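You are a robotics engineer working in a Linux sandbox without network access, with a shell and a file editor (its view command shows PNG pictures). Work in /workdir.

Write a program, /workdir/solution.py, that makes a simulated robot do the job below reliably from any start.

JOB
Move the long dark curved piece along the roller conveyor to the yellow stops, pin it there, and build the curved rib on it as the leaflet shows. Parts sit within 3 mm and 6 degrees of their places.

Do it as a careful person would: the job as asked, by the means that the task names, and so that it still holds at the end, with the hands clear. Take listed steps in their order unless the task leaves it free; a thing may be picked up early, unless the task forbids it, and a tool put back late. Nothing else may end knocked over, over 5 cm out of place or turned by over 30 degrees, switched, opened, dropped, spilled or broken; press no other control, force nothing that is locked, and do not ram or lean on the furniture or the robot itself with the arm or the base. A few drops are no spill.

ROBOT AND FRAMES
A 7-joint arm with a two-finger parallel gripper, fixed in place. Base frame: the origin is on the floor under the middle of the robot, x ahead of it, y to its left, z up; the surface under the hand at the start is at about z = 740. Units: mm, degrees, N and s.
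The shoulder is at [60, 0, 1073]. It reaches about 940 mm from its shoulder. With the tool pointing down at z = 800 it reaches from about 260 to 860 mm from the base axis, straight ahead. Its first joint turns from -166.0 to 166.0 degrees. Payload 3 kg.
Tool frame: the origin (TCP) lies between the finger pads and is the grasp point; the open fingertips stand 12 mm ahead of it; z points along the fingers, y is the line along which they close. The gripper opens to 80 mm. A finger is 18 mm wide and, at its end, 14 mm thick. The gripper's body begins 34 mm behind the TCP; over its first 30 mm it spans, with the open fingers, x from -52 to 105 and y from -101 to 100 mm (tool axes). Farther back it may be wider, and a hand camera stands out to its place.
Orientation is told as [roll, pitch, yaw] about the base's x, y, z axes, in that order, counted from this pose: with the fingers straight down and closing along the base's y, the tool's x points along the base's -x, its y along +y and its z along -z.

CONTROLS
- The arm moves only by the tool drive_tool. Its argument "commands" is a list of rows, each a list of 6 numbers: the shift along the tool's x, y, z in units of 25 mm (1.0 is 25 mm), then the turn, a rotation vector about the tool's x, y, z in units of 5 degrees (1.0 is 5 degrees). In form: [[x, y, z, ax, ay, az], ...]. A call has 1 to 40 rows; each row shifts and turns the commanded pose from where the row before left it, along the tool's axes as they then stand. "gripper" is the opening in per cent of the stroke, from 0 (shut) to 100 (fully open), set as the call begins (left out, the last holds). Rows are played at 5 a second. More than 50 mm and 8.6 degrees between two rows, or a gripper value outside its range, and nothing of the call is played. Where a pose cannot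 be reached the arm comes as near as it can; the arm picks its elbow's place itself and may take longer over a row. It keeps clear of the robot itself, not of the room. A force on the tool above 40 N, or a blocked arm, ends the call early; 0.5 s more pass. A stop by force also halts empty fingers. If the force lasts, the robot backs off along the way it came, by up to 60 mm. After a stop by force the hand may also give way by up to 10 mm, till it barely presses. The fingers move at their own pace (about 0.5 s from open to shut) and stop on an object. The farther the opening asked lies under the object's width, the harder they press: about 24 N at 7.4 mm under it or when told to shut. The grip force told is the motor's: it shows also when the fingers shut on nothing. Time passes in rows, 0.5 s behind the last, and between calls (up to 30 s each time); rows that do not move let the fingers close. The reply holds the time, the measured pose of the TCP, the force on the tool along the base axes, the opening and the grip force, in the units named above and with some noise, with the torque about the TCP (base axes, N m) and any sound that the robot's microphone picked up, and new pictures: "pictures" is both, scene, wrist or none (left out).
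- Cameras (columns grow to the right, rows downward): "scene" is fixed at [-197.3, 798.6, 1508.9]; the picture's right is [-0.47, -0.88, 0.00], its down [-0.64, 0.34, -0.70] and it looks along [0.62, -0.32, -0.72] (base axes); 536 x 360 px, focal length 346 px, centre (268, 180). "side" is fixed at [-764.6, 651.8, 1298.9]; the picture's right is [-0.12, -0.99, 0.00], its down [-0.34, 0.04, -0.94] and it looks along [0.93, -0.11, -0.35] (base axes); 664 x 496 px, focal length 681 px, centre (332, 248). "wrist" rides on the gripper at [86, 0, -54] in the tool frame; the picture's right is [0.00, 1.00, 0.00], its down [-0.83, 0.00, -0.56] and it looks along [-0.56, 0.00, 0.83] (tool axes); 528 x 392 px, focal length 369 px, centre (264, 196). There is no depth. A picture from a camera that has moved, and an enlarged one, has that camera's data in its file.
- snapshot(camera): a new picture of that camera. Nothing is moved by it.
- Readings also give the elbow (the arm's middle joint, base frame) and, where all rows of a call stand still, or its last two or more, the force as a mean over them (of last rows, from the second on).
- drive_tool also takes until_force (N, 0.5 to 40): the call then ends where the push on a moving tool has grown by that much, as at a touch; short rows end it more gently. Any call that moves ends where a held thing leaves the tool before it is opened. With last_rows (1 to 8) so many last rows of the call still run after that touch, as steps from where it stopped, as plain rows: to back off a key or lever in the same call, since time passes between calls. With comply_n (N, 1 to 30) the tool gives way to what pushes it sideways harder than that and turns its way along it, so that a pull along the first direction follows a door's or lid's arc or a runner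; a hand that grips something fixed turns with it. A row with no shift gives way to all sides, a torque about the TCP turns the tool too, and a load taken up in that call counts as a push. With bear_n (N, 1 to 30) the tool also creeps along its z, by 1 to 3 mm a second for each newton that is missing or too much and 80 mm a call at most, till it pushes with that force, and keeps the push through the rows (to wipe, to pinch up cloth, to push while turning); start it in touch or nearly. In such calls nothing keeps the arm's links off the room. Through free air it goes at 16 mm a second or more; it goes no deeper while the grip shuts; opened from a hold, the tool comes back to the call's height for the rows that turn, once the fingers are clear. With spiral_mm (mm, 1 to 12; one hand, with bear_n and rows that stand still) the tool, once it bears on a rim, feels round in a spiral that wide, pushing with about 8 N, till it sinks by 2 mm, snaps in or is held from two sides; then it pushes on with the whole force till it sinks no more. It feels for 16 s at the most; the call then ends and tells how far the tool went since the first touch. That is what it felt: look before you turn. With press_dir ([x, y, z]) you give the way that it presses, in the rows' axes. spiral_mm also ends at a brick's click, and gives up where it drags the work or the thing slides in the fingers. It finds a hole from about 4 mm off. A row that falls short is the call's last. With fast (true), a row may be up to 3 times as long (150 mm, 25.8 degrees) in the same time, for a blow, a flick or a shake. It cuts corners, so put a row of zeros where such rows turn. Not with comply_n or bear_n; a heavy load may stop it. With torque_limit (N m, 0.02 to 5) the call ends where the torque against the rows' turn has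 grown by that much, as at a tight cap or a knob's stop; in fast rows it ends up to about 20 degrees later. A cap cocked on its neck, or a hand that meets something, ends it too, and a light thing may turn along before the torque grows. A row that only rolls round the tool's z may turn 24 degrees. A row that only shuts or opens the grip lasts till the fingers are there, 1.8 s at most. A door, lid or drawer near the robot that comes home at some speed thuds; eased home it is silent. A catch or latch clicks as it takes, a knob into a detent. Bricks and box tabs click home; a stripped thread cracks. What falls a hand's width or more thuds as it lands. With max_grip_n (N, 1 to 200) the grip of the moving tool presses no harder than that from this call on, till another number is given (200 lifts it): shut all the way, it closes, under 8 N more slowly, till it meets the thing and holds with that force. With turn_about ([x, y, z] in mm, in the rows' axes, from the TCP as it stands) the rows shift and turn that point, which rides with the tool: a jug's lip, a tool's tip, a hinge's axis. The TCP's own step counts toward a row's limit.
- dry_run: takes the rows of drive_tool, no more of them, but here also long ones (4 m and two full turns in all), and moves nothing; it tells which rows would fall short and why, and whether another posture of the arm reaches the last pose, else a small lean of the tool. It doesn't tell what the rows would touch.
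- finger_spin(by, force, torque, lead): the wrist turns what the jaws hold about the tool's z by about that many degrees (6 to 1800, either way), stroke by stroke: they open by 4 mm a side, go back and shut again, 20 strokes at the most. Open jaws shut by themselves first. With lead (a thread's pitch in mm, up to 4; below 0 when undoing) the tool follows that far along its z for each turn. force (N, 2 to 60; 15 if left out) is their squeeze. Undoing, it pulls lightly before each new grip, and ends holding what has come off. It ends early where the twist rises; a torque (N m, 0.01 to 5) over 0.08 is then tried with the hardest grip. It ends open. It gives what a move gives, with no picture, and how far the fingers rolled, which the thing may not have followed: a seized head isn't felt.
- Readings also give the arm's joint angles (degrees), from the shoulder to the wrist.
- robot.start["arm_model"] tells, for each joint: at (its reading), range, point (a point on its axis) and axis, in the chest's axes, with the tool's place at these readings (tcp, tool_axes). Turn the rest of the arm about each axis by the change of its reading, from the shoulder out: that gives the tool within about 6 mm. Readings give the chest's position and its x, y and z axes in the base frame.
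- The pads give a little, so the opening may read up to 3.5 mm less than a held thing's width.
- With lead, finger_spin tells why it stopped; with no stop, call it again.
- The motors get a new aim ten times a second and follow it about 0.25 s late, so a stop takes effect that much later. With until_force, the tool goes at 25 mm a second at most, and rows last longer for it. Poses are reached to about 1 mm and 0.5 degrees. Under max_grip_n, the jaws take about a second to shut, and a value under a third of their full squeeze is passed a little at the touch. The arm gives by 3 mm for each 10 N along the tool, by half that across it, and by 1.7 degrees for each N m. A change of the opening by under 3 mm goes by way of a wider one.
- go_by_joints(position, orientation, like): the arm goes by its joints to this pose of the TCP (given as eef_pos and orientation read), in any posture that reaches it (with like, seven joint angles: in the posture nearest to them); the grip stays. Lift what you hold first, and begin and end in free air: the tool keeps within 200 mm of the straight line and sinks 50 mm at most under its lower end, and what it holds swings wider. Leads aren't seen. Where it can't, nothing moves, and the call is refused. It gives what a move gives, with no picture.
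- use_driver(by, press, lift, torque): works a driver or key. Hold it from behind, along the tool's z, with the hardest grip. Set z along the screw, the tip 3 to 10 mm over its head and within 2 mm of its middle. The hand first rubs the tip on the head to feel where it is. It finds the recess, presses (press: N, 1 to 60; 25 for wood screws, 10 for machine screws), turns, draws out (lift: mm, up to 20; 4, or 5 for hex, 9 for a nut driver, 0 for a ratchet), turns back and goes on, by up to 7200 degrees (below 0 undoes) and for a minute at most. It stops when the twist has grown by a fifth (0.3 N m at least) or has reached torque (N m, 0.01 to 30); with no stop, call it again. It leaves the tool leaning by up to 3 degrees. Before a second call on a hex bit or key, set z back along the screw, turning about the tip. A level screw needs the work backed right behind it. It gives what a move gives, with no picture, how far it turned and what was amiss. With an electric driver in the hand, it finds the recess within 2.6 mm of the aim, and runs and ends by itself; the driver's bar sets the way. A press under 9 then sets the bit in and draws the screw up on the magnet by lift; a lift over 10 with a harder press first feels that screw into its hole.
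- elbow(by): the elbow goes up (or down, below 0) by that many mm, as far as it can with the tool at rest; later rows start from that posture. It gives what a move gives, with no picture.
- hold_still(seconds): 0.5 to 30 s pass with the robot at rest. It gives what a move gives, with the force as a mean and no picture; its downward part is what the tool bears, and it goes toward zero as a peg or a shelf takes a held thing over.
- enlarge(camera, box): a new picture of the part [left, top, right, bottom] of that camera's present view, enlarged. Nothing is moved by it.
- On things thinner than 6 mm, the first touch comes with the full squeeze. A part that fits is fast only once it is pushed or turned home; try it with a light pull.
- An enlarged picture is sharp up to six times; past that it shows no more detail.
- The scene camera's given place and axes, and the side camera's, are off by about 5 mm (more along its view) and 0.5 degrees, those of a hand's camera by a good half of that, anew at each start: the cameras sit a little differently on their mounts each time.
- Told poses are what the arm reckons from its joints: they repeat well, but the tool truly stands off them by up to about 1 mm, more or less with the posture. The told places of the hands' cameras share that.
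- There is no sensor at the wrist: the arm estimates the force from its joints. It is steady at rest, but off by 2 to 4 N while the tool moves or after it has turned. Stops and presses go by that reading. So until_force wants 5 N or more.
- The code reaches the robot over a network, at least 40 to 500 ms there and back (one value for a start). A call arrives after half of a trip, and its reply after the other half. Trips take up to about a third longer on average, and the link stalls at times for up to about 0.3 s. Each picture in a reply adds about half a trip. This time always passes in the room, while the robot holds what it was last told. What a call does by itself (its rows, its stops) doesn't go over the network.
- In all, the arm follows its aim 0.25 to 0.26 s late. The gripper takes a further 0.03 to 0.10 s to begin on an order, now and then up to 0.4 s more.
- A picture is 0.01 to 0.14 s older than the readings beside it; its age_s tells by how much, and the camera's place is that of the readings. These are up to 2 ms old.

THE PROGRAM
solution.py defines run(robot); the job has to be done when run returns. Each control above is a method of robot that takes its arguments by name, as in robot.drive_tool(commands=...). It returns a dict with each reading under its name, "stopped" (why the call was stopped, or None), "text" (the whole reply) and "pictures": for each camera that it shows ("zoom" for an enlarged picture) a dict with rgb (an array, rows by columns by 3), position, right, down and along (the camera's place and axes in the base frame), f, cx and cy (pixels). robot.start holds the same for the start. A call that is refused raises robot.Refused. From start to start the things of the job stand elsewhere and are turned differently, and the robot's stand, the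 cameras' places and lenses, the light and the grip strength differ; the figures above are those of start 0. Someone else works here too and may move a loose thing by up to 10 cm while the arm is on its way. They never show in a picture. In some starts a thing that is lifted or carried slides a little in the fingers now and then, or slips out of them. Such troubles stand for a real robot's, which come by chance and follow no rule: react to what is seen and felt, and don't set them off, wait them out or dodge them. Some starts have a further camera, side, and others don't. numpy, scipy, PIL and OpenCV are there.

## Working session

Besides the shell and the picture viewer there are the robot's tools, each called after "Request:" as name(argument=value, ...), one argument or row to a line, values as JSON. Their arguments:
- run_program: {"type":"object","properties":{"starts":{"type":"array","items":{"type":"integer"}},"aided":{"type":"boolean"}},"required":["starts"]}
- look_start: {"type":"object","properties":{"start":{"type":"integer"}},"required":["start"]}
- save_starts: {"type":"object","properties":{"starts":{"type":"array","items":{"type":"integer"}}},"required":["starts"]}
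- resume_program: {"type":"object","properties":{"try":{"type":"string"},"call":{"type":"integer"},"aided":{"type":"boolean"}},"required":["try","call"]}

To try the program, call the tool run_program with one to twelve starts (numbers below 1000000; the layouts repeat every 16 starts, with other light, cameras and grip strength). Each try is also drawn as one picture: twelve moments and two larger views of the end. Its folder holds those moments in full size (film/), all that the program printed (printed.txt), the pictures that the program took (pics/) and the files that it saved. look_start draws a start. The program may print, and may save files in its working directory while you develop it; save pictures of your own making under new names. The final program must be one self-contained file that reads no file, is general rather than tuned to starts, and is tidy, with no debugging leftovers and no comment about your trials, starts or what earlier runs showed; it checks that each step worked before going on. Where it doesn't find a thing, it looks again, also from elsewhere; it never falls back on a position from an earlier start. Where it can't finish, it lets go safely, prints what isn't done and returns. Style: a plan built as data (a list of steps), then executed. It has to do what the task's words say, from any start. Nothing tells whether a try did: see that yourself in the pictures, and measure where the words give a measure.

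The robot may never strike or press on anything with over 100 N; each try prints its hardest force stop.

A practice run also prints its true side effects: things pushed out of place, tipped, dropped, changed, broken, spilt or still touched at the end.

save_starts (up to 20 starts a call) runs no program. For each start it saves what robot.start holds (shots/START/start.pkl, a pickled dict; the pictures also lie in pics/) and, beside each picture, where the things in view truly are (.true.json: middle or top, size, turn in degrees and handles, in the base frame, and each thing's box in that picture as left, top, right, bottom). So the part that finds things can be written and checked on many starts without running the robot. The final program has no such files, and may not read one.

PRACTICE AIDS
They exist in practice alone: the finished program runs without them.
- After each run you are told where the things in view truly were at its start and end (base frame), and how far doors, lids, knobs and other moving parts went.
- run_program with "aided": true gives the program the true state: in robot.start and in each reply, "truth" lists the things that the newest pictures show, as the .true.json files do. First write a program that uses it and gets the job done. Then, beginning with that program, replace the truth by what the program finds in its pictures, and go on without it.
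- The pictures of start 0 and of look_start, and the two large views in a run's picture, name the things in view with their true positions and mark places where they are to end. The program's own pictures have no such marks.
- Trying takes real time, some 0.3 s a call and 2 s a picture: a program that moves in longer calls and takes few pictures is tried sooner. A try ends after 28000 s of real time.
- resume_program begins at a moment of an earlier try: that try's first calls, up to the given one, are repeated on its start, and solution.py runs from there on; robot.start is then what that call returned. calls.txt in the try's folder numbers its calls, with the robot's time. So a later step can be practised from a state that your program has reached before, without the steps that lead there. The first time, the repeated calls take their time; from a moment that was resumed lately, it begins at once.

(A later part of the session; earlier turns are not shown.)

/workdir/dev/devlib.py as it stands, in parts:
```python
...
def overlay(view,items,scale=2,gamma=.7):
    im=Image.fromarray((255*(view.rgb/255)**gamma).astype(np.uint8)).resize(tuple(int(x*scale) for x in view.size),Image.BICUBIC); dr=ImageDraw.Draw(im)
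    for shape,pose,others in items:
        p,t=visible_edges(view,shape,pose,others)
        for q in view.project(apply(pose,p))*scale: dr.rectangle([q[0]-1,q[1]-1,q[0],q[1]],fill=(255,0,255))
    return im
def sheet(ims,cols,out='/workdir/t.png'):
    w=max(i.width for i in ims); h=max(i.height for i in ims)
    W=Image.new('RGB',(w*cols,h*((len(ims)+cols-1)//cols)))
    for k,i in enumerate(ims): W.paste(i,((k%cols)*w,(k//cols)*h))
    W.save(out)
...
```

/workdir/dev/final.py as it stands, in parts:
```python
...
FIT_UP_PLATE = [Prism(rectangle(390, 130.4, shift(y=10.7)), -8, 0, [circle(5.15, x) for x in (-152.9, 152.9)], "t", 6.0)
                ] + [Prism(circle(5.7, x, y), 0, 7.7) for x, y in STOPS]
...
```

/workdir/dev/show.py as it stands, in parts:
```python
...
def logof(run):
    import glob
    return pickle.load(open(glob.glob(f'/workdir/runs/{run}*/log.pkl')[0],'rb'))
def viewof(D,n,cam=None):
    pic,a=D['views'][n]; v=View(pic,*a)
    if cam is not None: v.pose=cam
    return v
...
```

```bash
cd /workdir/dev && cat p3_vision.py p4_arm.py
```

```text
# ---------------------------------------------------------------- pictures

class View:
    """A picture with its camera. `mount` is the correction of the told camera pose, in the camera's axes."""

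    def __init__(self, picture, mount=np.eye(4), width=80.0):
        self.told = np.eye(4)
        self.told[:3] = np.array([picture[key] for key in ("right", "down", "along", "position")], float).T
        self.told[:3, :3] = Rotation.from_matrix(self.told[:3, :3]).as_matrix()
        self.pose = self.told @ mount
        self.f, self.centre = picture["f"], np.array([picture["cx"], picture["cy"]])
        self.rgb = cv2.GaussianBlur(np.asarray(picture["rgb"], np.float32), (0, 0), 0.7)
        self.size = np.array(self.rgb.shape[1::-1])
        self.tool = self.told @ inverse(CAMERA_IN_TOOL)
        self.fingers = [(FINGER, self.tool @ pose) for pose in finger_poses(width)]

    def project(self, points, pose=None):
        local = apply(inverse(self.pose if pose is None else pose), points)
        return self.centre + self.f * local[..., :2] / np.maximum(local[..., 2:], 1.0)

    def on_level(self, pixels, z):
        """Where the rays through these pixels meet a level plane."""
        pixels = np.asarray(pixels, float)
        rays = np.concatenate([(pixels - self.centre) / self.f, np.ones(pixels.shape[:-1] + (1,))], -1)
        rays = rays @ self.pose[:3, :3].T
        return self.pose[:3, 3] + rays * (z - self.pose[2, 3]) / np.minimum(rays[..., 2:], -1e-3)

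    def shows(self, pixels, margin=3):
        return ((pixels > margin) & (pixels < self.size - margin)).all(-1)

    def read(self, image, pixels):
        """The image's values at a two-dimensional array of pixels."""
        return cv2.remap(image, (pixels - 0.5).astype(np.float32), None, cv2.INTER_LINEAR,
                         borderMode=cv2.BORDER_REPLICATE)


def hidden_from(view, points, others):
    hidden = np.zeros(len(points), bool)
    for shape, pose in others:
        for solid in shape:
            back = inverse(pose @ solid.frame)
            hidden |= solid.hides(apply(back, view.pose[:3, 3]), apply(back, points))
    return hidden


def visible_edges(view, shape, pose, others=()):
    """Points and tangents, in the shape's frame, of the edges that the view should show."""
    edges = np.vstack([solid.edges for solid in shape])
    sight = apply(inverse(pose), view.pose[:3, 3]) - edges[:, :3]
    first, second = (sight * edges[:, 6:9]).sum(1) > 0, (sight * edges[:, 9:12]).sum(1) > 0
    edges = edges[np.where(edges[:, 12] > 0, first ^ second, first | second)]
    edges = edges[view.shows(view.project(apply(pose, edges[:, :3])))]
    edges = edges[~hidden_from(view, apply(pose, edges[:, :3]), [(shape, pose)] + list(others))]
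    return edges[:, :3], edges[:, 3:6]


def edge_normals(view, points, tangents):
    pixels = view.project(points)
    along = unit(view.project(points + 0.2 * tangents) - pixels)
    return pixels, along[..., ::-1] * [1, -1]


def match_edges(view, points, tangents, reach):
    """For each model point, the picture's edge across it within `reach` pixels.

    Gives its pixel, its normal (toward the brighter side) and a weight.
    """
    pixels, normals = edge_normals(view, points, tangents)
    steps = np.arange(-np.ceil(reach) - 1.5, np.ceil(reach) + 1.6, 0.5)
    line = pixels[:, None] + steps[None, :, None] * normals[:, None]
    along = normals[:, None, ::-1] * [1, -1]
    profile = sum(view.read(view.rgb, line + k * along) for k in (-1.2, 0, 1.2)) / 3
    slope = np.linalg.norm(profile[:, 2:] - profile[:, :-2], axis=2)
    before, here, after = slope[:, :-2], slope[:, 1:-1], slope[:, 2:]
    steps = steps[2:-2]
    contrast = 40 * here / (profile[:, 2:-2].mean(2) + 25)
    peaks = (here >= before) & (here > after) & (contrast > 1.2)
    merit = peaks * np.sqrt(np.minimum(contrast, 12)) * np.exp(-0.5 * (steps / (0.6 * reach)) ** 2)
    best = np.arange(len(points)), merit.argmax(1)
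    bend = np.minimum(before[best] - 2 * here[best] + after[best], -1e-6)
    offset = steps[best[1]] + np.clip(0.25 * (before[best] - after[best]) / bend, -0.5, 0.5)
    rising = (profile[:, 4:] - profile[:, :-4]).sum(2)[best] > 0
    return (pixels + offset[:, None] * normals, np.where(rising[:, None], normals, -normals),
            peaks[best] * np.minimum(contrast[best] / 5, 1))


def solve_edges(arrange, spread, reaches):
    """Finds the unknowns that lay the models' edges on the pictures' edges.

    arrange(unknowns) lists (view, camera pose, shape, pose, others); `spread` is how far each unknown may be
    from zero. One more unknown takes up the fraction of a pixel by which bright faces look too large.
    Gives the unknowns, the share of edge points that found their edge, and the number of points.
    """
    spread = np.r_[spread, 0.5]
    free = np.flatnonzero(spread > 0)
    unknowns = np.zeros(len(spread))
    errors = weights = np.zeros(0)
    for reach in reaches:
        matches = []
        for view, camera, shape, pose, others in arrange(unknowns[:-1]):
            view.pose = camera
            points, tangents = visible_edges(view, shape, pose, others)
            if len(points):
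                matches.append((points,) + match_edges(view, apply(pose, points), tangents @ pose[:3, :3].T, reach))
            else:
                matches.append((points, np.zeros((0, 2)), np.zeros((0, 2)), np.zeros(0)))
        weights = np.concatenate([match[3] for match in matches])
        if len(weights) < 10:
            return unknowns[:-1], 0.0, len(weights)

        def residuals(values):
            return np.concatenate([((view.project(apply(pose, points), camera) - found) * normals).sum(1)
                                   for (view, camera, _, pose, _), (points, found, normals, _)
                                   in zip(arrange(values[:-1]), matches)]) + values[-1]

        errors = residuals(unknowns)
        slopes = np.array([residuals(unknowns + 0.01 * np.eye(len(spread))[k]) - errors for k in free]).T / 0.01
        for scale in (0.6, 0.35, 0.2, 0.2):
            trust = weights / (1 + (errors / max(scale * reach, 0.4)) ** 2) ** 2 / max(1.0, reach / 2) ** 2
            step = np.linalg.solve((slopes.T * trust) @ slopes + np.diag(spread[free] ** -2),
                                   -(slopes.T * trust) @ errors - unknowns[free] / spread[free] ** 2)
            unknowns[free] += step
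            errors = errors + slopes @ step
    return unknowns[:-1], float(np.mean((weights > 0) & (np.abs(errors) < 0.9))), len(weights)


def fit_pose(shape, pose, views, spread, others=(), reach=3.0, about=None):
    """Lays a shape on its edges in the views, from a guess that is within `reach` mm.

    `spread` is how far the guess may be off along and about the axes of the pose `about` (else its own).
    Gives the pose and the share of its visible edges that were found.
    """
    about = pose if about is None else about
    rest = inverse(about) @ pose
    scale = np.mean([view.f / np.linalg.norm(view.pose[:3, 3] - pose[:3, 3]) for view in views])
    reaches = np.geomspace(max(reach * scale, 2.0), 1.6, 5)

    def arrange(six):
        return [(view, view.pose, shape, about @ twist(six) @ rest, list(others) + view.fingers) for view in views]

    six, support, count = solve_edges(arrange, spread, np.r_[reaches, 1.6])
    return about @ twist(six) @ rest, support * min(1.0, count / 30)


def colour_masks(rgb):
    """Where the colours are the yellow, the red and the blue of the painted parts."""
    red, green, blue = np.moveaxis(rgb + 6.0, -1, 0)
    return {"yellow": (red > 1.9 * blue) & (green > 1.55 * blue) & (red > 70),
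            "red": (red > 1.55 * green) & (red > 1.55 * blue) & (green < 1.35 * blue),
            "blue": (blue > 1.6 * red) & (green > 1.25 * red)}


def blob_centres(mask):
    count, _, stats, centres = cv2.connectedComponentsWithStats(mask.astype(np.uint8))
    return centres[1:][stats[1:, cv2.CC_STAT_AREA] >= 3] + 0.5


def station_in(view, table):
    """The station's pose from its yellow stops and painted parts, and how many of them are seen there."""
    masks = colour_masks(view.rgb)
    seen = [view.on_level(blob_centres(masks[colour]), table - TABLE + point[2])[:, :2] for colour, point in LANDMARKS]
    model = np.array([point[:2] for _, point in LANDMARKS])
    best, best_score = None, 0.0
    for i, j in itertools.combinations([k for k in range(len(seen)) if len(seen[k])], 2):
        span = model[j] - model[i]
        for a, b in itertools.product(seen[i], seen[j]):
            if abs(np.linalg.norm(b - a) - np.linalg.norm(span)) > 14:
                continue
            pose = (shift(*(a + b) / 2, table - TABLE) @ turn(z=heading(b - a) - heading(span))
                    @ shift(*-(model[i] + model[j]) / 2))
            places = apply(pose, np.c_[model, np.zeros(len(model))])[:, :2]
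            misses = [np.linalg.norm(blobs - place, axis=1).min() for blobs, place in zip(seen, places) if len(blobs)]
            score = sum(max(0.0, 1 - (miss / 20) ** 2) for miss in misses)
            if score > best_score:
                best, best_score = pose, score
    return best, best_score


def colour_share(view, kind, pose, others):
    """The share of the part's painted surface, as far as it is in sight, that has the kind's colour."""
    points = apply(pose, kind.surface)
    points = points[view.shows(view.project(points))]
    points = points[~hidden_from(view, points, [(kind.shape, pose)] + list(others) + view.fingers)]
    if len(points) < 4:
        return 0.0
    masks = colour_masks(view.read(view.rgb, view.project(points)[None]))
    return float(np.mean(masks[kind.colour] if kind.colour else ~np.any(list(masks.values()), axis=0)))


def outline_matches(view, kind, rest, level, count=4):
    """Likely poses of a part that rests on a level surface, by the match of its outline from above."""
    cell = 1.0
    points, tangents = rest.outline
    height = level + points[:, 2].mean()
    frame = view.on_level(view.size * [[0, 0], [1, 0], [0, 1], [1, 1]], height)[:, :2]
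    corner = np.maximum(frame.min(0), view.pose[:2, 3] - 450)
    far_corner = np.minimum(frame.max(0), view.pose[:2, 3] + 450)
    x, y = np.meshgrid(np.arange(corner[0], far_corner[0], cell), np.arange(corner[1], far_corner[1], cell))
    pixels = view.project(np.dstack([x, y, np.full(x.shape, height)]))
    flat = cv2.GaussianBlur(view.read(view.rgb, pixels), (0, 0), 0.8)
    slope = np.gradient(flat, axis=1) + 1j * np.gradient(flat, axis=0)
    doubled = (slope ** 2).sum(2) * (40 / (flat.mean(2) + 25)) ** 2 * view.shows(pixels)
    doubled = doubled / (np.abs(doubled) + 1.0)
    doubled = cv2.GaussianBlur(np.dstack([doubled.real, doubled.imag]).astype(np.float32), (0, 0), 0.8)
    radius = np.linalg.norm(points[:, :2], axis=1).max()
    size = int(radius / cell) + 2
    best, best_angle = np.full(x.shape, -1.0), np.zeros(x.shape)
    for angle in np.arange(0, rest.turns, min(10.0, np.degrees(3.0 / radius))):
        spin = turn(z=angle)
        cells = np.round(apply(spin, points)[:, :2] / cell).astype(int) + size
        across = -(apply(spin, tangents)[:, :2] @ [1, 1j]) ** 2
        score = 0.0
        for channel, values in enumerate((across.real, across.imag)):
            kernel = np.zeros((2 * size + 1, 2 * size + 1), np.float32)
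            np.add.at(kernel, (cells[:, 1], cells[:, 0]), values / len(points))
            score = score + cv2.filter2D(doubled[..., channel], -1, kernel, borderType=cv2.BORDER_CONSTANT)
        best_angle[score > best] = angle
        best = np.maximum(best, score)
    if kind.colour:
        best *= cv2.blur(colour_masks(flat)[kind.colour].astype(np.float32), (15, 15)) > 0.3
    rows, columns = np.nonzero((best == ndimage.maximum_filter(best, 15)) & (best > 0.22))
    order = np.argsort(-best[rows, columns])[:count]
    return [(best[r, c], shift(x[r, c], y[r, c], level) @ turn(z=best_angle[r, c]) @ rest.pose)
            for r, c in zip(rows[order], columns[order])]


# ---------------------------------------------------------------- the arm

ROW_UNITS = np.array([25, 25, 25, 5, 5, 5])
STROKE = 80.0


class Trouble(Exception):
    """Something did not go as it should."""


def stretch(tool):
    """How far the upper arm and the forearm have to span for this pose of the tool."""
    wrist = tool[:3, 3] - 207 * tool[:3, 2] - SHOULDER
    along = wrist @ tool[:3, 2]
    return np.hypot(along, np.sqrt(wrist @ wrist - along ** 2) - 88)


def lean_and_yaw(tool):
    """The tool's lean as a rotation vector, and its yaw from the direction that points away from the robot."""
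    lean = unit(np.cross(tool[:3, 2], UP)) * angle_between(-tool[:3, 2], UP)
    yaw = heading((turn(*-lean) @ tool @ DOWN)[:3, 0]) - heading(tool[:3, 3] - SHOULDER)
    return lean, (yaw + 135) % 360 - 135


def strain(tool):
    """How awkward a pose of the tool is for the arm; infinite where it is out of reach."""
    span, yaw = stretch(tool), lean_and_yaw(tool)[1]
    if not 230 < span < 714 or abs(yaw - 45) > 150:
        return np.inf
    return max(0.0, span - 690) / 8 + (abs(yaw - 20) / 90) ** 2


def way(start, end, step):
    """Poses on the straight way to `end`, in steps that one row can take; the yaw stays in the wrist's range."""
    ends = []
    for tool in (start, end):
        lean, yaw = lean_and_yaw(tool)
        ends.append(np.r_[tool[:3, 3], lean, yaw + heading(tool[:3, 3] - SHOULDER)])
    change = ends[1] - ends[0]
    count = int(max(np.linalg.norm(change[:3]) / step, (np.linalg.norm(change[3:6]) + abs(change[6])) / 8)) + 1
    return [twist(state[:6]) @ turn(z=state[6]) @ DOWN for state in np.linspace(*ends, count + 1)[1:]]


def raised(pose, height):
    return shift(z=height) @ pose


class Arm:
    """The robot's controls in terms of poses. `pose` is where the tool is, `aim` where it was told to be."""

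    def __init__(self, robot):
        self.robot = robot
        self.mount = np.eye(4)
        self.read(robot.start)
        self.aim = self.pose

    def read(self, reply):
        self.pose = shift(*reply["eef_pos"])
        self.pose[:3, :3] = Rotation.from_euler("xyz", reply["orientation"], degrees=True).as_matrix() @ DOWN[:3, :3]
        self.width, self.force, self.stopped = reply["width"], np.array(reply["force"]), reply["stopped"]
        return reply

    def move(self, *targets, step=40.0, **options):
        """Goes straight to each pose in turn, with a short rest at each, until something stops it."""
        legs = zip((self.aim,) + targets, targets)
        poses = [pose for start, end in legs for pose in way(start, end, step) + [end]]
        for first in range(0, len(poses), 40):
            leg = [self.aim] + poses[first:first + 40]
            rows = [(untwist(inverse(a) @ b) / ROW_UNITS).tolist() for a, b in zip(leg, leg[1:])]
            reply = self.read(self.robot.drive_tool(commands=rows, **options))
            if self.stopped or "out of reach" in reply["text"]:
                self.aim = self.pose
                return
            self.aim = leg[-1]

    def go(self, *targets, **options):
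        """A move through free air; it has to arrive. What it misses by tells where the aim truly lies."""
        self.move(*targets, **options)
        if not self.stopped and max(apart(self.pose, targets[-1])) > 2.5 and np.linalg.norm(self.force) < 8:
            self.aim = self.pose
            self.move(targets[-1], **options)
        if self.stopped or max(apart(self.pose, targets[-1])) > 2.5:
            raise Trouble(f"the arm did not arrive ({self.stopped or 'blocked or out of reach'})")
        self.aim = self.aim @ twist(0.25 * untwist(inverse(self.aim) @ self.pose))

    def lower(self, level, force):
        """Goes straight down to a level, or until it meets that force."""
        target = raised(self.aim, level - self.aim[2, 3])
        self.move(target, step=4.0, until_force=force)
        if self.stopped:
            self.aim = raised(target, self.pose[2, 3] - level)

    def feel_in(self):
        """Bears straight down and feels round for the hole."""
        self.stand(2, bear_n=12.0, spiral_mm=3.5, press_dir=(-self.pose[2, :3]).tolist())
        self.aim = self.pose

    def stand(self, rows=1, **options):
        return self.read(self.robot.drive_tool(commands=[[0.0] * 6] * rows, **options))

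    def open(self, width):
        self.stand(3, gripper=float(min(100.0, 100 * width / STROKE)))

    def look(self):
        return View(self.stand(pictures="wrist")["pictures"]["wrist"], self.mount, self.width)
```

```bash
cd /workdir/dev && cat p5_job.py tail.py show.py res.py edit.py devlib.py
```

```text
# ---------------------------------------------------------------- the worker: moving and looking

TABLE_HEIGHT = 740.0
TRAVEL_MARGIN = 10.0
HOVER = 50.0
FINGER_PLAY = 14.0
SEARCH_SPOTS = [np.array([x, y, TABLE]) for x in (-690, -460, -230, 0, 230) for y in (-160, 40)]


@dataclass(eq=False)
class Part:
    kind: Kind
    pose: np.ndarray
    fitted: bool = False

    @property
    def middle(self):
        return apply(self.pose, self.kind.surface.mean(0))


class Worker:
    """The arm together with what is known of the bench."""

    def __init__(self, robot):
        self.arm = Arm(robot)
        self.first_views = [View(picture) for picture in robot.start["pictures"].values()]
        self.station = None
        self.parts = []
        self.seated = {}
        self.held = self.in_hand = None

    def things(self, *without):
        """All that is known to be there, as (shape, pose) pairs."""
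        fixed = [] if self.station is None else [(FURNITURE + FIT_UP_PLATE, self.station)]
        return fixed + [(part.kind.shape, part.pose) for part in self.parts if part not in without]

    def room(self, points, tools, *without):
        """The least clearance of points that ride with the tool, over these poses of it."""
        things = self.things(self.held, *without) + ([] if self.station is None else [(LEAFLET, self.station)])
        return min(clearance(apply(tool, points), things) for tool in tools)

    def travel(self, target):
        """Goes up, across and down to a pose, on the lowest level that keeps the hand and its load clear."""
        points = hand_points(self.arm.width)
        if self.held:
            points = np.vstack([points, apply(self.in_hand, skin(self.held.kind.shape))])
        ends = self.arm.aim, target
        lowest = min(end[2, 3] for end in ends)
        for level in np.arange(lowest, lowest + 400, 15):
            first, second = [raised(end, max(0.0, level - end[2, 3])) for end in ends]
            if self.room(points, [first, second]) > TRAVEL_MARGIN < self.room(points, way(first, second, 20)):
                corners = [corner for corner, end in zip((first, second), ends) if corner[2, 3] > end[2, 3] + 0.1]
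                return self.arm.go(*corners, target)
        raise Trouble("there is no free way for the hand")

    def look_at(self, point, distance, yaw=0.0, pitch=15.0):
        """A picture of a point, from the robot's side of it turned by `yaw`; pitch 34 looks straight down."""
        camera = (CAMERA_IN_TOOL @ shift(z=distance))[:3, 3]
        for lean in range(0, 45, 4):
            tool = (shift(*point) @ turn(z=heading(point - SHOULDER)) @ turn(y=-lean) @ turn(z=yaw) @ turn(y=pitch)
                    @ DOWN @ shift(*-camera))
            if strain(tool) < np.inf and stretch(tool) < 695 and self.room(hand_points(STROKE), [tool]) > 20:
                self.travel(tool)
                return self.arm.look()
        raise Trouble("there is no place to look from")

    def measure(self, part, views, spread, reach=3.0, least=0.6):
        """Corrects a part's pose by the views, and tells whether they show the part there."""
        others = self.things(part)
        pose, support = fit_pose(part.kind.shape, part.pose, views, spread, others, reach)
        if support < least or colour_share(views[-1], part.kind, pose, others) < 0.5:
            return False
        part.pose = pose
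        return True

    def sightings(self, view, kind):
        """The parts of a kind that a view seems to show and that are not yet known, the likeliest first."""
        found = []
        for rest, level in itertools.product(kind.rests, kind.levels):
            for _, guess in outline_matches(view, kind, rest, self.station[2, 3] + level):
                if clearance(apply(guess, kind.surface), self.things()) > -5:
                    pose, support = fit_pose(kind.shape, guess, [view], (3, 3, 3, 4, 4, 4), self.things(), 4.0)
                    if support > 0.5 and colour_share(view, kind, pose, self.things()) > 0.5:
                        found.append((support, Part(kind, pose)))
        return [part for _, part in sorted(found, key=lambda pair: -pair[0])]

    def search(self, kind, near):
        """Looks over the bench, first around a point of the station, until a new part of this kind is found."""
        for spot in [np.array(near, float)] + sorted(SEARCH_SPOTS, key=lambda spot: np.linalg.norm(spot - near)):
            view = self.look_at(apply(self.station, spot), 360, pitch=25)
            count = len(self.parts)
            for part in self.sightings(view, kind):
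                missing = sum(known.kind is kind for known in self.parts) < kind.count
                if missing and clearance(apply(part.pose, kind.surface), self.things()) > -2:
                    views = [view, self.look_at(part.middle, kind.sight, pitch=-5)]
                    if self.measure(part, views, (4, 4, 4, 6, 6, 4), 5.0, 0.7):
                        part.pose = levelled(part.pose)
                        self.parts.append(part)
            if len(self.parts) > count:
                return
        raise Trouble(f"no {kind.name} is to be seen")

    def loose(self, kind):
        """A part of this kind that is not yet fitted."""
        def known():
            return [part for part in self.parts if part.kind is kind and not part.fitted]
        if not known():
            self.search(kind, kind.store)
        return known()[0]

    # ------------------------------------------------------------ gripping

    def choose_grip(self, part, suits):
        """The easiest grip on a part that leaves room for the open hand and that `suits` the work."""
        rated = sorted(((grip.cost + strain(part.pose @ grip.tool), index) for index, grip in enumerate(part.kind.grips)))
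        for margin in (4.0, 1.0):
            best, least = None, np.inf
            for cost, index in rated:
                grip = part.kind.grips[index]
                if cost >= least:
                    break
                tools = [raised(part.pose @ grip.tool, height) for height in (0, 15, 30)]
                if self.room(hand_points(grip.width + FINGER_PLAY), tools, part) > margin:
                    cost += suits(grip)
                    if cost < least:
                        best, least = grip, cost
            if best:
                return best
        raise Trouble(f"the {part.kind.name} cannot be gripped where it is")

    def grasp(self, part, grip):
        """Looks at the part once more from just above it, then goes down and shuts the hand on it."""
        self.arm.open(grip.width + FINGER_PLAY)
        self.travel(raised(part.pose @ grip.tool, HOVER))
        if not self.measure(part, [self.arm.look()], (2, 2, 0.7, 0, 0, 2)):
            self.parts.remove(part)
            raise Trouble(f"the {part.kind.name} is no longer where it was")
        target = part.pose @ grip.tool
        self.arm.go(raised(target, 30), step=15)
        self.arm.lower(target[2, 3], 7.0)
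        if self.arm.pose[2, 3] > target[2, 3] + 3:
            raise Trouble(f"the fingers met something on their way to the {part.kind.name}")
        if self.arm.stopped:
            self.arm.go(raised(self.arm.aim, 1.5))
        self.arm.open(0.0)
        if not -4 < self.arm.width - grip.width < 2:
            self.arm.open(grip.width + FINGER_PLAY)
            raise Trouble(f"the fingers did not close on the {part.kind.name}")
        unsquared = untwist(inverse(self.arm.pose) @ target) * [1, 0, 1, 0, 1, 0]
        self.held, self.in_hand = part, twist(unsquared) @ inverse(grip.tool)

    def release(self):
        """Opens the hand and lifts it clear."""
        self.held.pose = self.arm.pose @ self.in_hand
        self.held = None
        self.arm.open(self.arm.width + FINGER_PLAY)
        self.arm.go(raised(self.arm.aim, HOVER), step=20)


# ---------------------------------------------------------------- the steps

def find_station(worker, step):
    """Finds the fixture, and from several views of it how the hand's camera truly sits."""
    guess, score = max((station_in(view, TABLE_HEIGHT) for view in worker.first_views), key=lambda pair: pair[1])
    spots = [apply(turn(z=angle), [700, 0, TABLE_HEIGHT]) for angle in (30, 0, 60, -30, 90, -60)]
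    for spot in ([apply(guess, [0, -60, 0])] if score > 2.5 else []) + spots:
        view = worker.look_at(spot, 400)
        station, score = station_in(view, TABLE_HEIGHT)
        if score > 3.5:
            station, support = fit_pose(FIT_UP_PLATE, station, [view], (8, 8, 8, 0, 0, 2), reach=10.0)
            if support > 0.4:
                break
    else:
        raise Trouble("the fixture is not to be seen")
    worker.station = station
    worker.parts = [Part(kind, station @ rack) for kind in (WEB, LUG, EYE) for rack in kind.racks]
    views = [view] + [worker.look_at(apply(station, [x, 10, 0]), 220, yaw, pitch) for x, yaw, pitch in SURVEY]

    def arrange(unknowns):
        return [(view, view.told @ twist(unknowns[:6]), FIT_UP_PLATE, station @ twist(unknowns[6:]), view.fingers)
                for view in views]

    unknowns, support, _ = solve_edges(arrange, (3, 3, 3, 0.5, 0.5, 0.5, 5, 5, 5, 0, 0, 1), (12, 9, 6, 4, 3, 2, 1.6, 1.6))
    if support < 0.5:
        raise Trouble("the views of the fixture do not agree")
    worker.arm.mount, worker.station = twist(unknowns[:6]), station @ twist(unknowns[6:])
    worker.parts = [Part(kind, worker.station @ rack) for kind in (WEB, LUG, EYE) for rack in kind.racks]


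SURVEY = [(150, -80, 0), (150, 0, -15), (150, 0, 34), (150, 100, 0), (-140, 100, 10), (-140, 0, 10)]


def slide(worker, step):
    """Draws the long piece over the rollers and the plate to its seat, without lifting it."""
    piece = worker.loose(LONG)
    goal = worker.station @ step.seat
    for _ in range(3):
        route = [worker.station @ step.via, goal]

        def suits(grip):
            tools = [pose @ grip.tool for pose in [piece.pose] + route]
            sweep = [tool for start, end in zip(tools, tools[1:]) for tool in way(start, end, 12)]
            clear = min(worker.room(hand_points(grip.width), sweep, piece),
                        worker.room(hand_points(grip.width + FINGER_PLAY), tools[-1:], piece))
            return max(map(strain, tools[1:])) if clear > 1 else np.inf

        worker.grasp(piece, worker.choose_grip(piece, suits))
        level = [raised(pose, piece.pose[2, 3] - pose[2, 3]) @ inverse(worker.in_hand) for pose in route]
        worker.arm.move(*level, step=step.pace)
        worker.release()
        piece.pose = levelled(piece.pose)
        if not worker.measure(piece, [worker.arm.look(), worker.look_at(piece.middle, 300, pitch=25)],
                              (4, 4, 1, 0, 0, 2), 5.0):
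            worker.parts.remove(piece)
            raise Trouble("the long piece did not come along")
        ends = [on_arc(length)[:3, 3] for length in PIN_ARCS]
        if np.linalg.norm((apply(piece.pose, ends) - apply(goal, ends))[:, :2], axis=1).max() < step.within:
            worker.seated[step.name] = piece
            return
    raise Trouble("the long piece does not come to its place")


def fit(worker, step):
    """Picks up a part and seats it in its host."""
    part, host, kind = worker.loose(step.kind), worker.seated[step.host], step.kind

    def best_seat(grip_tool, width):
        rated = sorted((strain(host.pose @ step.seat @ spin @ grip_tool), index) for index, spin in enumerate(kind.alike))
        for cost, index in rated:
            tool = host.pose @ step.seat @ kind.alike[index] @ grip_tool
            if cost < np.inf and worker.room(hand_points(width + FINGER_PLAY), [tool, raised(tool, 20)], part) > 2:
                return cost, step.seat @ kind.alike[index]
        return np.inf, None

    grip = worker.choose_grip(part, lambda grip: best_seat(grip.tool, grip.width)[0])
    seat = best_seat(grip.tool, grip.width)[1]
    worker.grasp(part, grip)
    worker.arm.go(raised(worker.arm.pose, 15), step=8)
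    for _ in range(3):
        worker.travel(raised(host.pose @ shift(y=-step.aside) @ seat @ inverse(worker.in_hand), kind.tab + 14))
        view = worker.arm.look()
        part.pose = view.tool @ worker.in_hand
        pose, support = fit_pose(kind.shape, part.pose, [view], (0.6, 0.6, 1.5, 0.5, 1, 0.5), worker.things(part), 3.0, view.tool)
        if support < 0.5:
            raise Trouble(f"the {kind.name} is not seen in the hand")
        part.pose, worker.in_hand = pose, inverse(view.tool) @ pose
        if not worker.measure(host, [view], (1.5, 1.5, 1, 0, 0, 0.5)):
            raise Trouble(f"the {host.kind.name} is not where it was")
        target = host.pose @ seat @ inverse(worker.in_hand)
        worker.arm.go(raised(target, kind.tab + 4), step=10)
        worker.arm.lower(target[2, 3] - 12, 14.0)
        if worker.arm.pose[2, 3] > target[2, 3] + 1.5:
            worker.arm.feel_in()
        if worker.arm.pose[2, 3] < target[2, 3] + 2:
            break
        worker.arm.go(raised(worker.arm.pose, 12), step=8)
    else:
        raise Trouble(f"the {kind.name} does not go in")
    worker.release()
    part.pose = host.pose @ seat
    if not worker.measure(part, [worker.arm.look()], (1, 1, 2, 2, 2, 1)):
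        raise Trouble(f"the {kind.name} is not seen in its place")
    part.pose, part.fitted = levelled(part.pose), True
    worker.seated[step.name] = part


# ---------------------------------------------------------------- the plan

@dataclass
class Step:
    name: str
    action: callable
    kind: Kind = None
    seat: np.ndarray = None
    host: str = ""
    aside: float = 0.0
    via: np.ndarray = None
    pace: float = 0.0
    within: float = 0.0


PLAN = [
    Step("find the fixture", find_station),
    Step("long piece onto the plate", slide, LONG, shift(-45, 1), via=shift(-250, 1), pace=16, within=12),
    Step("long piece to the stops", slide, LONG, LONG_SEAT, via=shift(-6, -3) @ LONG_SEAT, pace=5, within=1.5),
    *[Step(f"pin {n}", fit, PIN, on_arc(length, THICK), "long piece to the stops") for n, length in enumerate(PIN_ARCS, 1)],
    *[Step(f"web {n}", fit, WEB, on_arc(length, THICK) @ turn(z=90), "long piece to the stops")
      for n, length in enumerate(WEB_ARCS, 1)],
    Step("strip", fit, STRIP, shift(z=THICK + 40), "long piece to the stops", aside=50),
    *[Step(f"lug {n}", fit, LUG, on_arc(length, THICK), "strip") for n, length in enumerate(LUG_ARCS[::2], 1)],
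    Step("lifting eye", fit, EYE, on_arc(LUG_ARCS[1], THICK), "strip"),
]


def run(robot):
    worker = Worker(robot)
    for step in PLAN:
        try:
            step.action(worker, step)
        except Trouble as trouble:
            print(f"Not done: {step.name}: {trouble}")
            return


# ================================================================ development only
import pickle as _pk, time as _time, traceback as _tb
np.set_printoptions(precision=2, suppress=True, linewidth=200)
_D = {"fits": [], "views": [], "calls": [], "states": [], "w": None}
_SHAPES = {id(v): k for k, v in list(globals().items()) if k.endswith("_SHAPE") or k in ("FIT_UP_PLATE", "FINGER", "FURNITURE", "FIXED")}
_name = lambda shape: _SHAPES.get(id(shape), "FIXED")
def _rel(p):
    w = _D["w"]
    return untwist(p if w is None or w.station is None else inverse(w.station) @ p)
_view_init = View.__init__
def _vi(self, picture, *a, **k):
    _view_init(self, picture, *a, **k); self.n = len(_D["views"]); self.args = a
    _D["views"].append(({k: v for k, v in picture.items()}, a))
View.__init__ = _vi
_fit = fit_pose
def fit_pose(shape, pose, views, spread, others=(), reach=3.0, about=None, **k):
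    out = _fit(shape, pose, views, spread, others, reach, about, **k)
    _D["fits"].append(dict(shape=_name(shape), guess=pose, views=[v.n for v in views], cams=[v.pose for v in views], spread=spread,
                           others=[(_name(s), p) for s, p in others], reach=reach, about=about, pose=out[0], support=out[1]))
    print(f"   fit#{len(_D['fits'])-1} {_name(shape)} v{[v.n for v in views]} sup {out[1]:.2f} at {_rel(out[0])} moved {untwist(inverse(pose if about is None else about) @ out[0] @ inverse(pose) @ (pose if about is None else about))}")
    return out
_read = Arm.read
def _rd(self, reply):
    r = _read(self, reply)
    _D["calls"].append({k: v for k, v in reply.items() if k != "pictures"})
    extra = [l for l in reply["text"].splitlines() if not l.startswith(("t:", "eef", "orient", "force", "torque", "width", "finger_f", "joint", "elbow", "chest", "mean force", "stopped in row", "picture", "wrist"))]
    lean, yaw = lean_and_yaw(self.pose)
    print(f"  c{len(_D['calls'])-1} t{reply['t']:.0f} {_rel(self.pose)[:3]} lean {np.linalg.norm(lean):.1f} yaw {yaw:.1f} st {stretch(self.pose):.0f} w {self.width} f {self.force}", (self.stopped or "")[:50], " ".join(extra)[:200])
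    return r
Arm.read = _rd
_winit = Worker.__init__
def _wi(self, robot):
    _D["w"] = None; _winit(self, robot); _D["w"] = self
Worker.__init__ = _wi
def _state(w):
    return dict(call=len(_D["calls"]) - 1, mount=w.arm.mount, station=w.station, parts=[(p.kind.name, p.pose, p.fitted) for p in w.parts],
                seated={k: w.parts.index(p) for k, p in w.seated.items() if p in w.parts})
def _wrap(action):
    def act(worker, step):
        _D["states"].append((step.name, _state(worker)))
        print(f"== {step.name} (call {len(_D['calls'])-1}, cpu {_time.process_time():.0f})")
        try:
            return action(worker, step)
        except Trouble as t:
            print("!! trouble:", t); _D.setdefault("troubles", []).append(f"{step.name}: {t}"); worker.arm.look(); raise
        finally:
            if action.__name__ == "find_station" and worker.station is not None:
                print("   mount", untwist(worker.arm.mount), "station", untwist(worker.station))
    return act
for _s in PLAN: _s.action = _wrap(_s.action)
_run = run
def run(robot):
    try:
        _run(robot)
    except Exception:
        print(_tb.format_exc())
    finally:
        _D["w"] = None
        _pk.dump(_D, open("log.pkl", "wb"))
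        print(" " * 1600 + ".")
        print("TROUBLES", _D.get("troubles"), "cpu", round(_time.process_time()), "calls", len(_D["calls"]), "views", len(_D["views"]))
"""show.py run cols scale fit#... : overlays of logged fits (prefix v for plain views)"""
import sys
from devlib import *
FIXED=FURNITURE+FIT_UP_PLATE
def logof(run):
    import glob
    return pickle.load(open(glob.glob(f'/workdir/runs/{run}*/log.pkl')[0],'rb'))
def viewof(D,n,cam=None):
    pic,a=D['views'][n]; v=View(pic,*a)
    if cam is not None: v.pose=cam
    return v
def fitof(D,k):
    f=D['fits'][k]; vs=[viewof(D,n,c) for n,c in zip(f['views'],f['cams'])]
    return f,vs,globals()[f['shape']],[(globals()[s],p) for s,p in f['others']]
if __name__=='__main__':
    D=logof(sys.argv[1]); sc=float(sys.argv[3]); ims=[]
    for a in sys.argv[4:]:
        if a[0]=='v': ims.append(overlay(viewof(D,int(a[1:])),[],sc,.85)); continue
        f,vs,shape,oth=fitof(D,int(a))
        for v in vs: ims.append(overlay(v,[(shape,f['pose'],oth+v.fingers)],sc,.85))
    sheet(ims,int(sys.argv[2]))
"""res.py run 'step name' -> x_res.py with the state at that step; prints the call to resume from"""
import sys
from show import *
D=logof(sys.argv[1]); names=[n for n,_ in D['states']]; st=dict(D['states'][::-1])[sys.argv[2]]
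L=lambda a: 'np.array(%r)'%np.round(a,7).tolist()
open('x_res.py','w').write(f'''
_KINDS={{k.name:k for k in (LONG,PIN,WEB,STRIP,LUG,EYE)}}
_wi0=Worker.__init__
def _wi1(self,robot):
    _wi0(self,robot); self.arm.mount={L(st['mount'])}; self.station={L(st['station'])}
    self.parts=[{', '.join('Part(_KINDS[%r],%s,%r)'%(k,L(p),f) for k,p,f in st['parts'])}]
    self.seated={{k:self.parts[i] for k,i in {st['seated']!r}.items()}}
Worker.__init__=_wi1
PLAN[:]=PLAN[[s.name for s in PLAN].index({sys.argv[2]!r}):]
''')
print('call',st['call'])
def sub(f,a,b,n=1):
    s=open(f).read(); assert s.count(a)>=1,(f,a); open(f,'w').write(s.replace(a,b) if n==0 else s.replace(a,b,n))
def cut(f,a,b,new=''):
    s=open(f).read(); i=s.index(a); j=s.index(b,i) if b else len(s); open(f,'w').write(s[:i]+new+s[j:])
import pickle,os
from PIL import Image, ImageDraw
_d=os.path.dirname(os.path.abspath(__file__))
for _f in ('p1_geometry.py','p2_drawing.py','p3_vision.py'):
    if os.path.exists(_d+'/'+_f): exec(open(_d+'/'+_f).read())
def load(f,mount=np.eye(4)): return View(pickle.load(open(f,'rb'))['pic'],mount)
def overlay(view,items,scale=2,gamma=.7):
    im=Image.fromarray((255*(view.rgb/255)**gamma).astype(np.uint8)).resize(tuple(int(x*scale) for x in view.size),Image.BICUBIC); dr=ImageDraw.Draw(im)
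    for shape,pose,others in items:
        p,t=visible_edges(view,shape,pose,others)
        for q in view.project(apply(pose,p))*scale: dr.rectangle([q[0]-1,q[1]-1,q[0],q[1]],fill=(255,0,255))
    return im
def sheet(ims,cols,out='/workdir/t.png'):
    w=max(i.width for i in ims); h=max(i.height for i in ims)
    W=Image.new('RGB',(w*cols,h*((len(ims)+cols-1)//cols)))
    for k,i in enumerate(ims): W.paste(i,((k%cols)*w,(k//cols)*h))
    W.save(out)
def bundle(build,x0,spread,reaches,verbose=True):
    """build(x)-> list of (view,camera,shape,pose,others); shapes may change with x (same topology)."""
    from scipy.optimize import least_squares
    x=np.array(x0,float); x0=x.copy(); spread=np.array(spread,float)
    for reach in reaches:
        M=[]
        for view,cam,shape,pose,others in build(x):
            view.pose=cam
            E=np.vstack([p.edges for p in shape]); p,t=visible_edges(view,shape,pose,others)
            from scipy.spatial import cKDTree
            if len(p)==0: M.append(None); continue
            idx=cKDTree(E[:,:6]).query(np.c_[p,t])[1]
            M.append((idx,len(E))+match_edges(view,apply(pose,p),t@pose[:3,:3].T,reach))
        def res(x):
            out=[]
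            for (view,cam,shape,pose,_),m in zip(build(x),M):
                if m is None: continue
                E=np.vstack([p.edges for p in shape])
                if len(E)!=m[1]: return None
                out.append(((view.project(apply(pose,E[m[0],:3]),cam)-m[2])*m[3]).sum(1))
            return np.concatenate(out)
        w=np.concatenate([m[4] for m in M if m]); e=res(x); J=[]
        for k in range(len(x)):
            for h in (1e-3,-1e-3):
                r=res(x+h*np.eye(len(x))[k])
                if r is not None: J.append((r-e)/h); break
        J=np.array(J).T
        for sc in (.6,.35,.2,.2):
            tr=w/(1+(e/max(sc*reach,.4))**2)**2
            H=(J.T*tr)@J+np.diag(spread**-2); st=np.linalg.solve(H,-(J.T*tr)@e-(x-x0)/spread**2); x+=st; e=e+J@st
    if verbose: print('n',len(e),'support',np.mean((w>0)&(abs(e)<.9)).round(3),'med',np.median(abs(e[w>0])).round(3))
    return x
```

```bash
cd /workdir/dev && ls ../runs | tail -20 && python3 show.py 015_start12 2 1.5 6 5 && head -80 ../runs/015_start12*/printed.txt | cut -c1-220
```

```text
002_start1
003_start0
004_start0
005_start0
006_start0
007_start0
008_start0
009_start0
010_start0
011_start0
012_start0
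013_start0
014_start0
015_start1
015_start12
015_start2
015_start3
015_start8
015_start9
  c0 t0 [ 515.   -54.6 1052.2] lean 0.0 yaw 6.8 st 414 w 80.0 f [0. 0. 0.]  
== find the fixture (call 0, cpu 0)
  c1 t3 [ 580.6  318.6 1090.8] lean 15.0 yaw 0.1 st 627 w 80.0 f [ 2.9 -0.7  1.8]  
  c2 t4 [ 580.5  318.6 1090.7] lean 15.0 yaw 0.0 st 627 w 80.0 f [2.6 0.3 2.1]  
   fit#0 FIT_UP_PLATE v[3] sup 0.92 at [670.14 399.39 791.84   0.     0.   -45.06] moved [-0.84 -0.92  3.84  0.    0.   -0.1 ]
  c3 t7 [113.08  18.34 127.16] lean 0.1 yaw -82.6 st 691 w 80.0 f [-0.8 -1.1 -0.9]  
  c4 t8 [112.94  18.34 127.46] lean 0.1 yaw -82.5 st 691 w 80.0 f [ 0.1 -2.1 -0.8]  
  c5 t12 [123.4  -53.42 113.16] lean 14.8 yaw 0.0 st 576 w 80.0 f [ 2.3 -0.5  1.1]  
  c6 t13 [123.33 -53.35 113.06] lean 14.7 yaw -0.1 st 577 w 80.0 f [ 1.8 -0.5  1.4]  
  c7 t14 [137.16 -21.38 128.76] lean 2.0 yaw 0.2 st 671 w 80.0 f [ 1.7 -0.5  0.5]  
  c8 t15 [137.3  -21.38 128.96] lean 1.9 yaw 0.2 st 671 w 80.0 f [ 2.3 -0.4  1. ]  
  c9 t19 [182.54  -6.48 128.36] lean 3.9 yaw 102.5 st 681 w 80.0 f [6.  1.2 1.2]  
  c10 t20 [182.26  -6.34 128.46] lean 3.9 yaw 102.4 st 681 w 80.0 f [6.  1.4 0.5]  
  c11 t23 [-125.7    12.51  132.56] lean 10.1 yaw 101.0 st 634 w 80.0 f [4.2 1.8 0.9]  
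  c12 t24 [-125.78   12.58  132.46] lean 10.1 yaw 100.9 st 634 w 80.0 f [4.2 1.5 0.5]  
  c13 t28 [-140.25   -4.05  133.06] lean 10.2 yaw -0.2 st 664 w 80.0 f [3.9 0.3 1.5]  
  c14 t29 [-140.25   -4.05  132.96] lean 10.2 yaw -0.1 st 664 w 80.0 f [3.3 0.4 1.6]  
   mount [ 3.82  0.5   0.68  0.52 -0.46 -0.35] station [667.42 398.12 790.35   0.     0.   -44.72]
== long piece onto the plate (call 14, cpu 1)
  c15 t31 [-399.23  -55.79  263.85] lean 12.8 yaw -0.0 st 690 w 80.0 f [5.6 0.5 0.8]  
  c16 t32 [-398.94  -55.65  263.75] lean 12.8 yaw 0.0 st 690 w 80.0 f [6.2 0.9 0.7]  
   fit#1 LONG_SHAPE v[10] sup 0.95 at [-431.71   14.24    0.03   -0.31   -0.5    -0.15] moved [-0.3   0.5   0.03 -0.31 -0.5  -0.21]
   fit#2 LONG_SHAPE v[10] sup 0.68 at [-495.59    9.88   -0.69   -0.92   -0.55    7.98] moved [-1.11  0.94 -0.69 -0.95 -0.49  0.19]
   fit#3 LONG_SHAPE v[10] sup 0.72 at [-367.97    9.72    0.09   -0.6    -0.27   -8.2 ] moved [-1.05  1.09  0.09 -0.57 -0.32  0.45]
   fit#4 LONG_SHAPE v[10] sup 0.58 at [-477.17   11.68    0.24   -1.1    -0.6     5.63] moved [ 0.35  1.23  0.24 -1.13 -0.54 -0.23]
  c17 t52 [-400.71  -70.77  174.95] lean 4.9 yaw 0.2 st 588 w 80.0 f [5.2 0.8 1.8]  
  c18 t52 [-400.71  -70.77  174.75] lean 4.9 yaw 0.2 st 588 w 80.0 f [5.2 1.2 1.1]  
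   fit#5 LONG_SHAPE v[10, 11] sup 0.92 at [-431.5    14.14    0.06   -0.03   -0.06    0.02] moved [ 0.21 -0.1   0.03  0.27  0.44  0.17]
  c19 t56 [-400.86  -70.77  174.75] lean 4.9 yaw 0.2 st 588 w 48.0 f [4.7 1.3 0.4]  
  c20 t59 [-331.98    3.21   63.85] lean 0.1 yaw 63.1 st 648 w 48.0 f [5.8 2.5 0.6]  
  c21 t60 [-332.19    3.28   64.15] lean 0.1 yaw 63.1 st 648 w 48.0 f [6.3 2.5 1. ]  
   fit#6 LONG_SHAPE v[12] sup 0.20 at [-429.54   14.95    0.24    0.      0.     -0.17] moved [ 1.97  0.81  0.18  0.    0.   -0.19]
!! trouble: the long curved piece is no longer where it was
  c22 t61 [-332.19    3.28   64.05] lean 0.1 yaw 63.1 st 648 w 48.0 f [6.1 2.  1.6]  
Not done: long piece onto the plate: the long curved piece is no longer where it was
                                                                                                                                                                                                                            
TROUBLES ['long piece onto the plate: the long curved piece is no longer where it was'] cpu 21 calls 23 views 14
```

View /workdir/t.png

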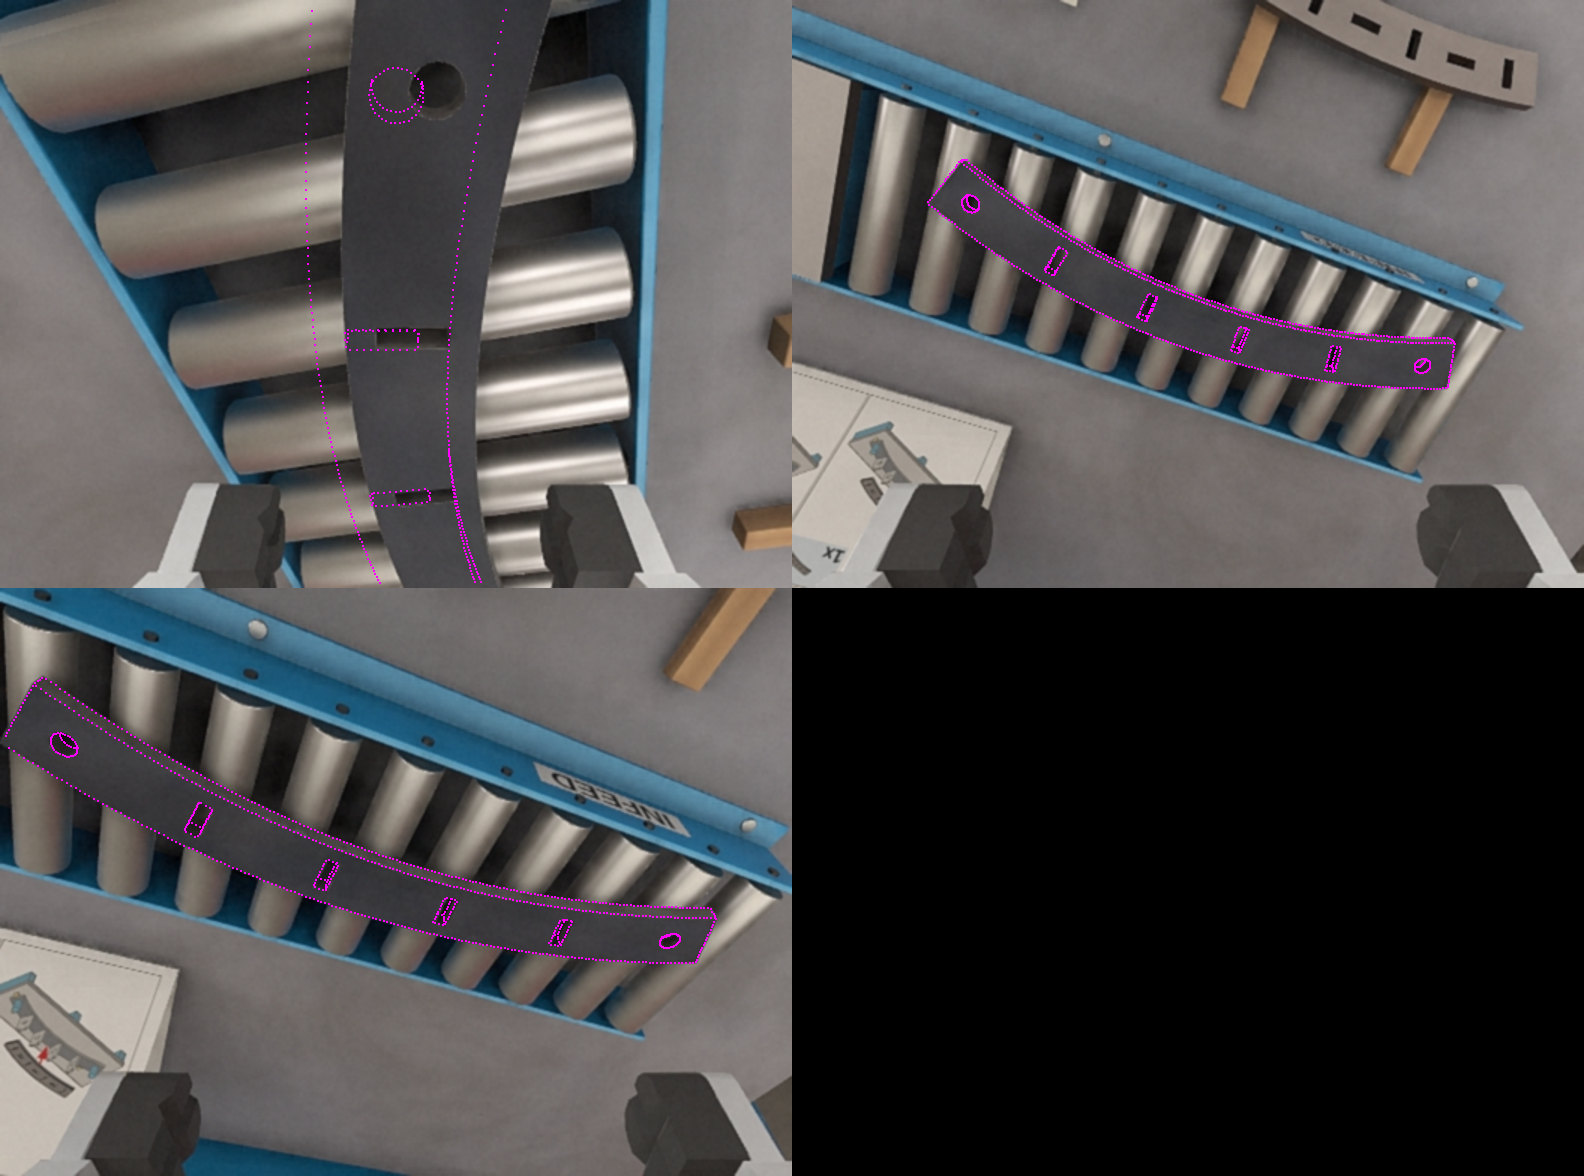

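```bash
cd /workdir/dev && grep -h "mount" ../runs/015_start*/printed.txt; cat > a1.py <<'E'
from show import *
D=logof('015_start12'); st=D['states'][1][1]
ims=[]
for n in range(3,10):
    v=viewof(D,n); v.pose=v.told@st['mount']
    ims.append(overlay(v,[(FIT_UP_PLATE,st['station'],v.fingers)]+[(s,p,[]) for s,p in v.fingers],1.0,.85))
sheet(ims,3)
E
python3 a1.py; ls ../runs/015_start12*/; ls ../shots/12 ../shots/12/pics
```

```text
   mount [1.27 0.77 0.91 0.13 0.09 0.33] station [702.86 285.9  788.8    0.     0.   -45.03]
   mount [ 3.82  0.5   0.68  0.52 -0.46 -0.35] station [667.42 398.12 790.35   0.     0.   -44.72]
   mount [ 2.56 -0.16  5.77 -0.08  0.05  0.13] station [596.74 391.87 787.61   0.     0.   -44.98]
   mount [ 0.85 -3.07 -0.93 -0.14  0.02 -0.14] station [597.85 391.78 789.17   0.     0.   -44.99]
   mount [ 1.18 -0.28  4.62 -0.11 -0.16 -0.1 ] station [631.92 498.66 787.31   0.     0.   -45.01]
   mount [-0.68  0.13 -0.25 -0.   -0.12 -0.17] station [738.21 392.07 786.17   0.     0.   -44.91]
calls.txt
film
film.png
log.pkl
pics
printed.txt
solution.py
../shots/12:
pics
start.pkl

../shots/12/pics:
000_scene.json
000_scene.png
000_scene.true.json
000_side.json
000_side.png
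000_side.true.json
000_wrist.json
000_wrist.png
000_wrist.true.json
```

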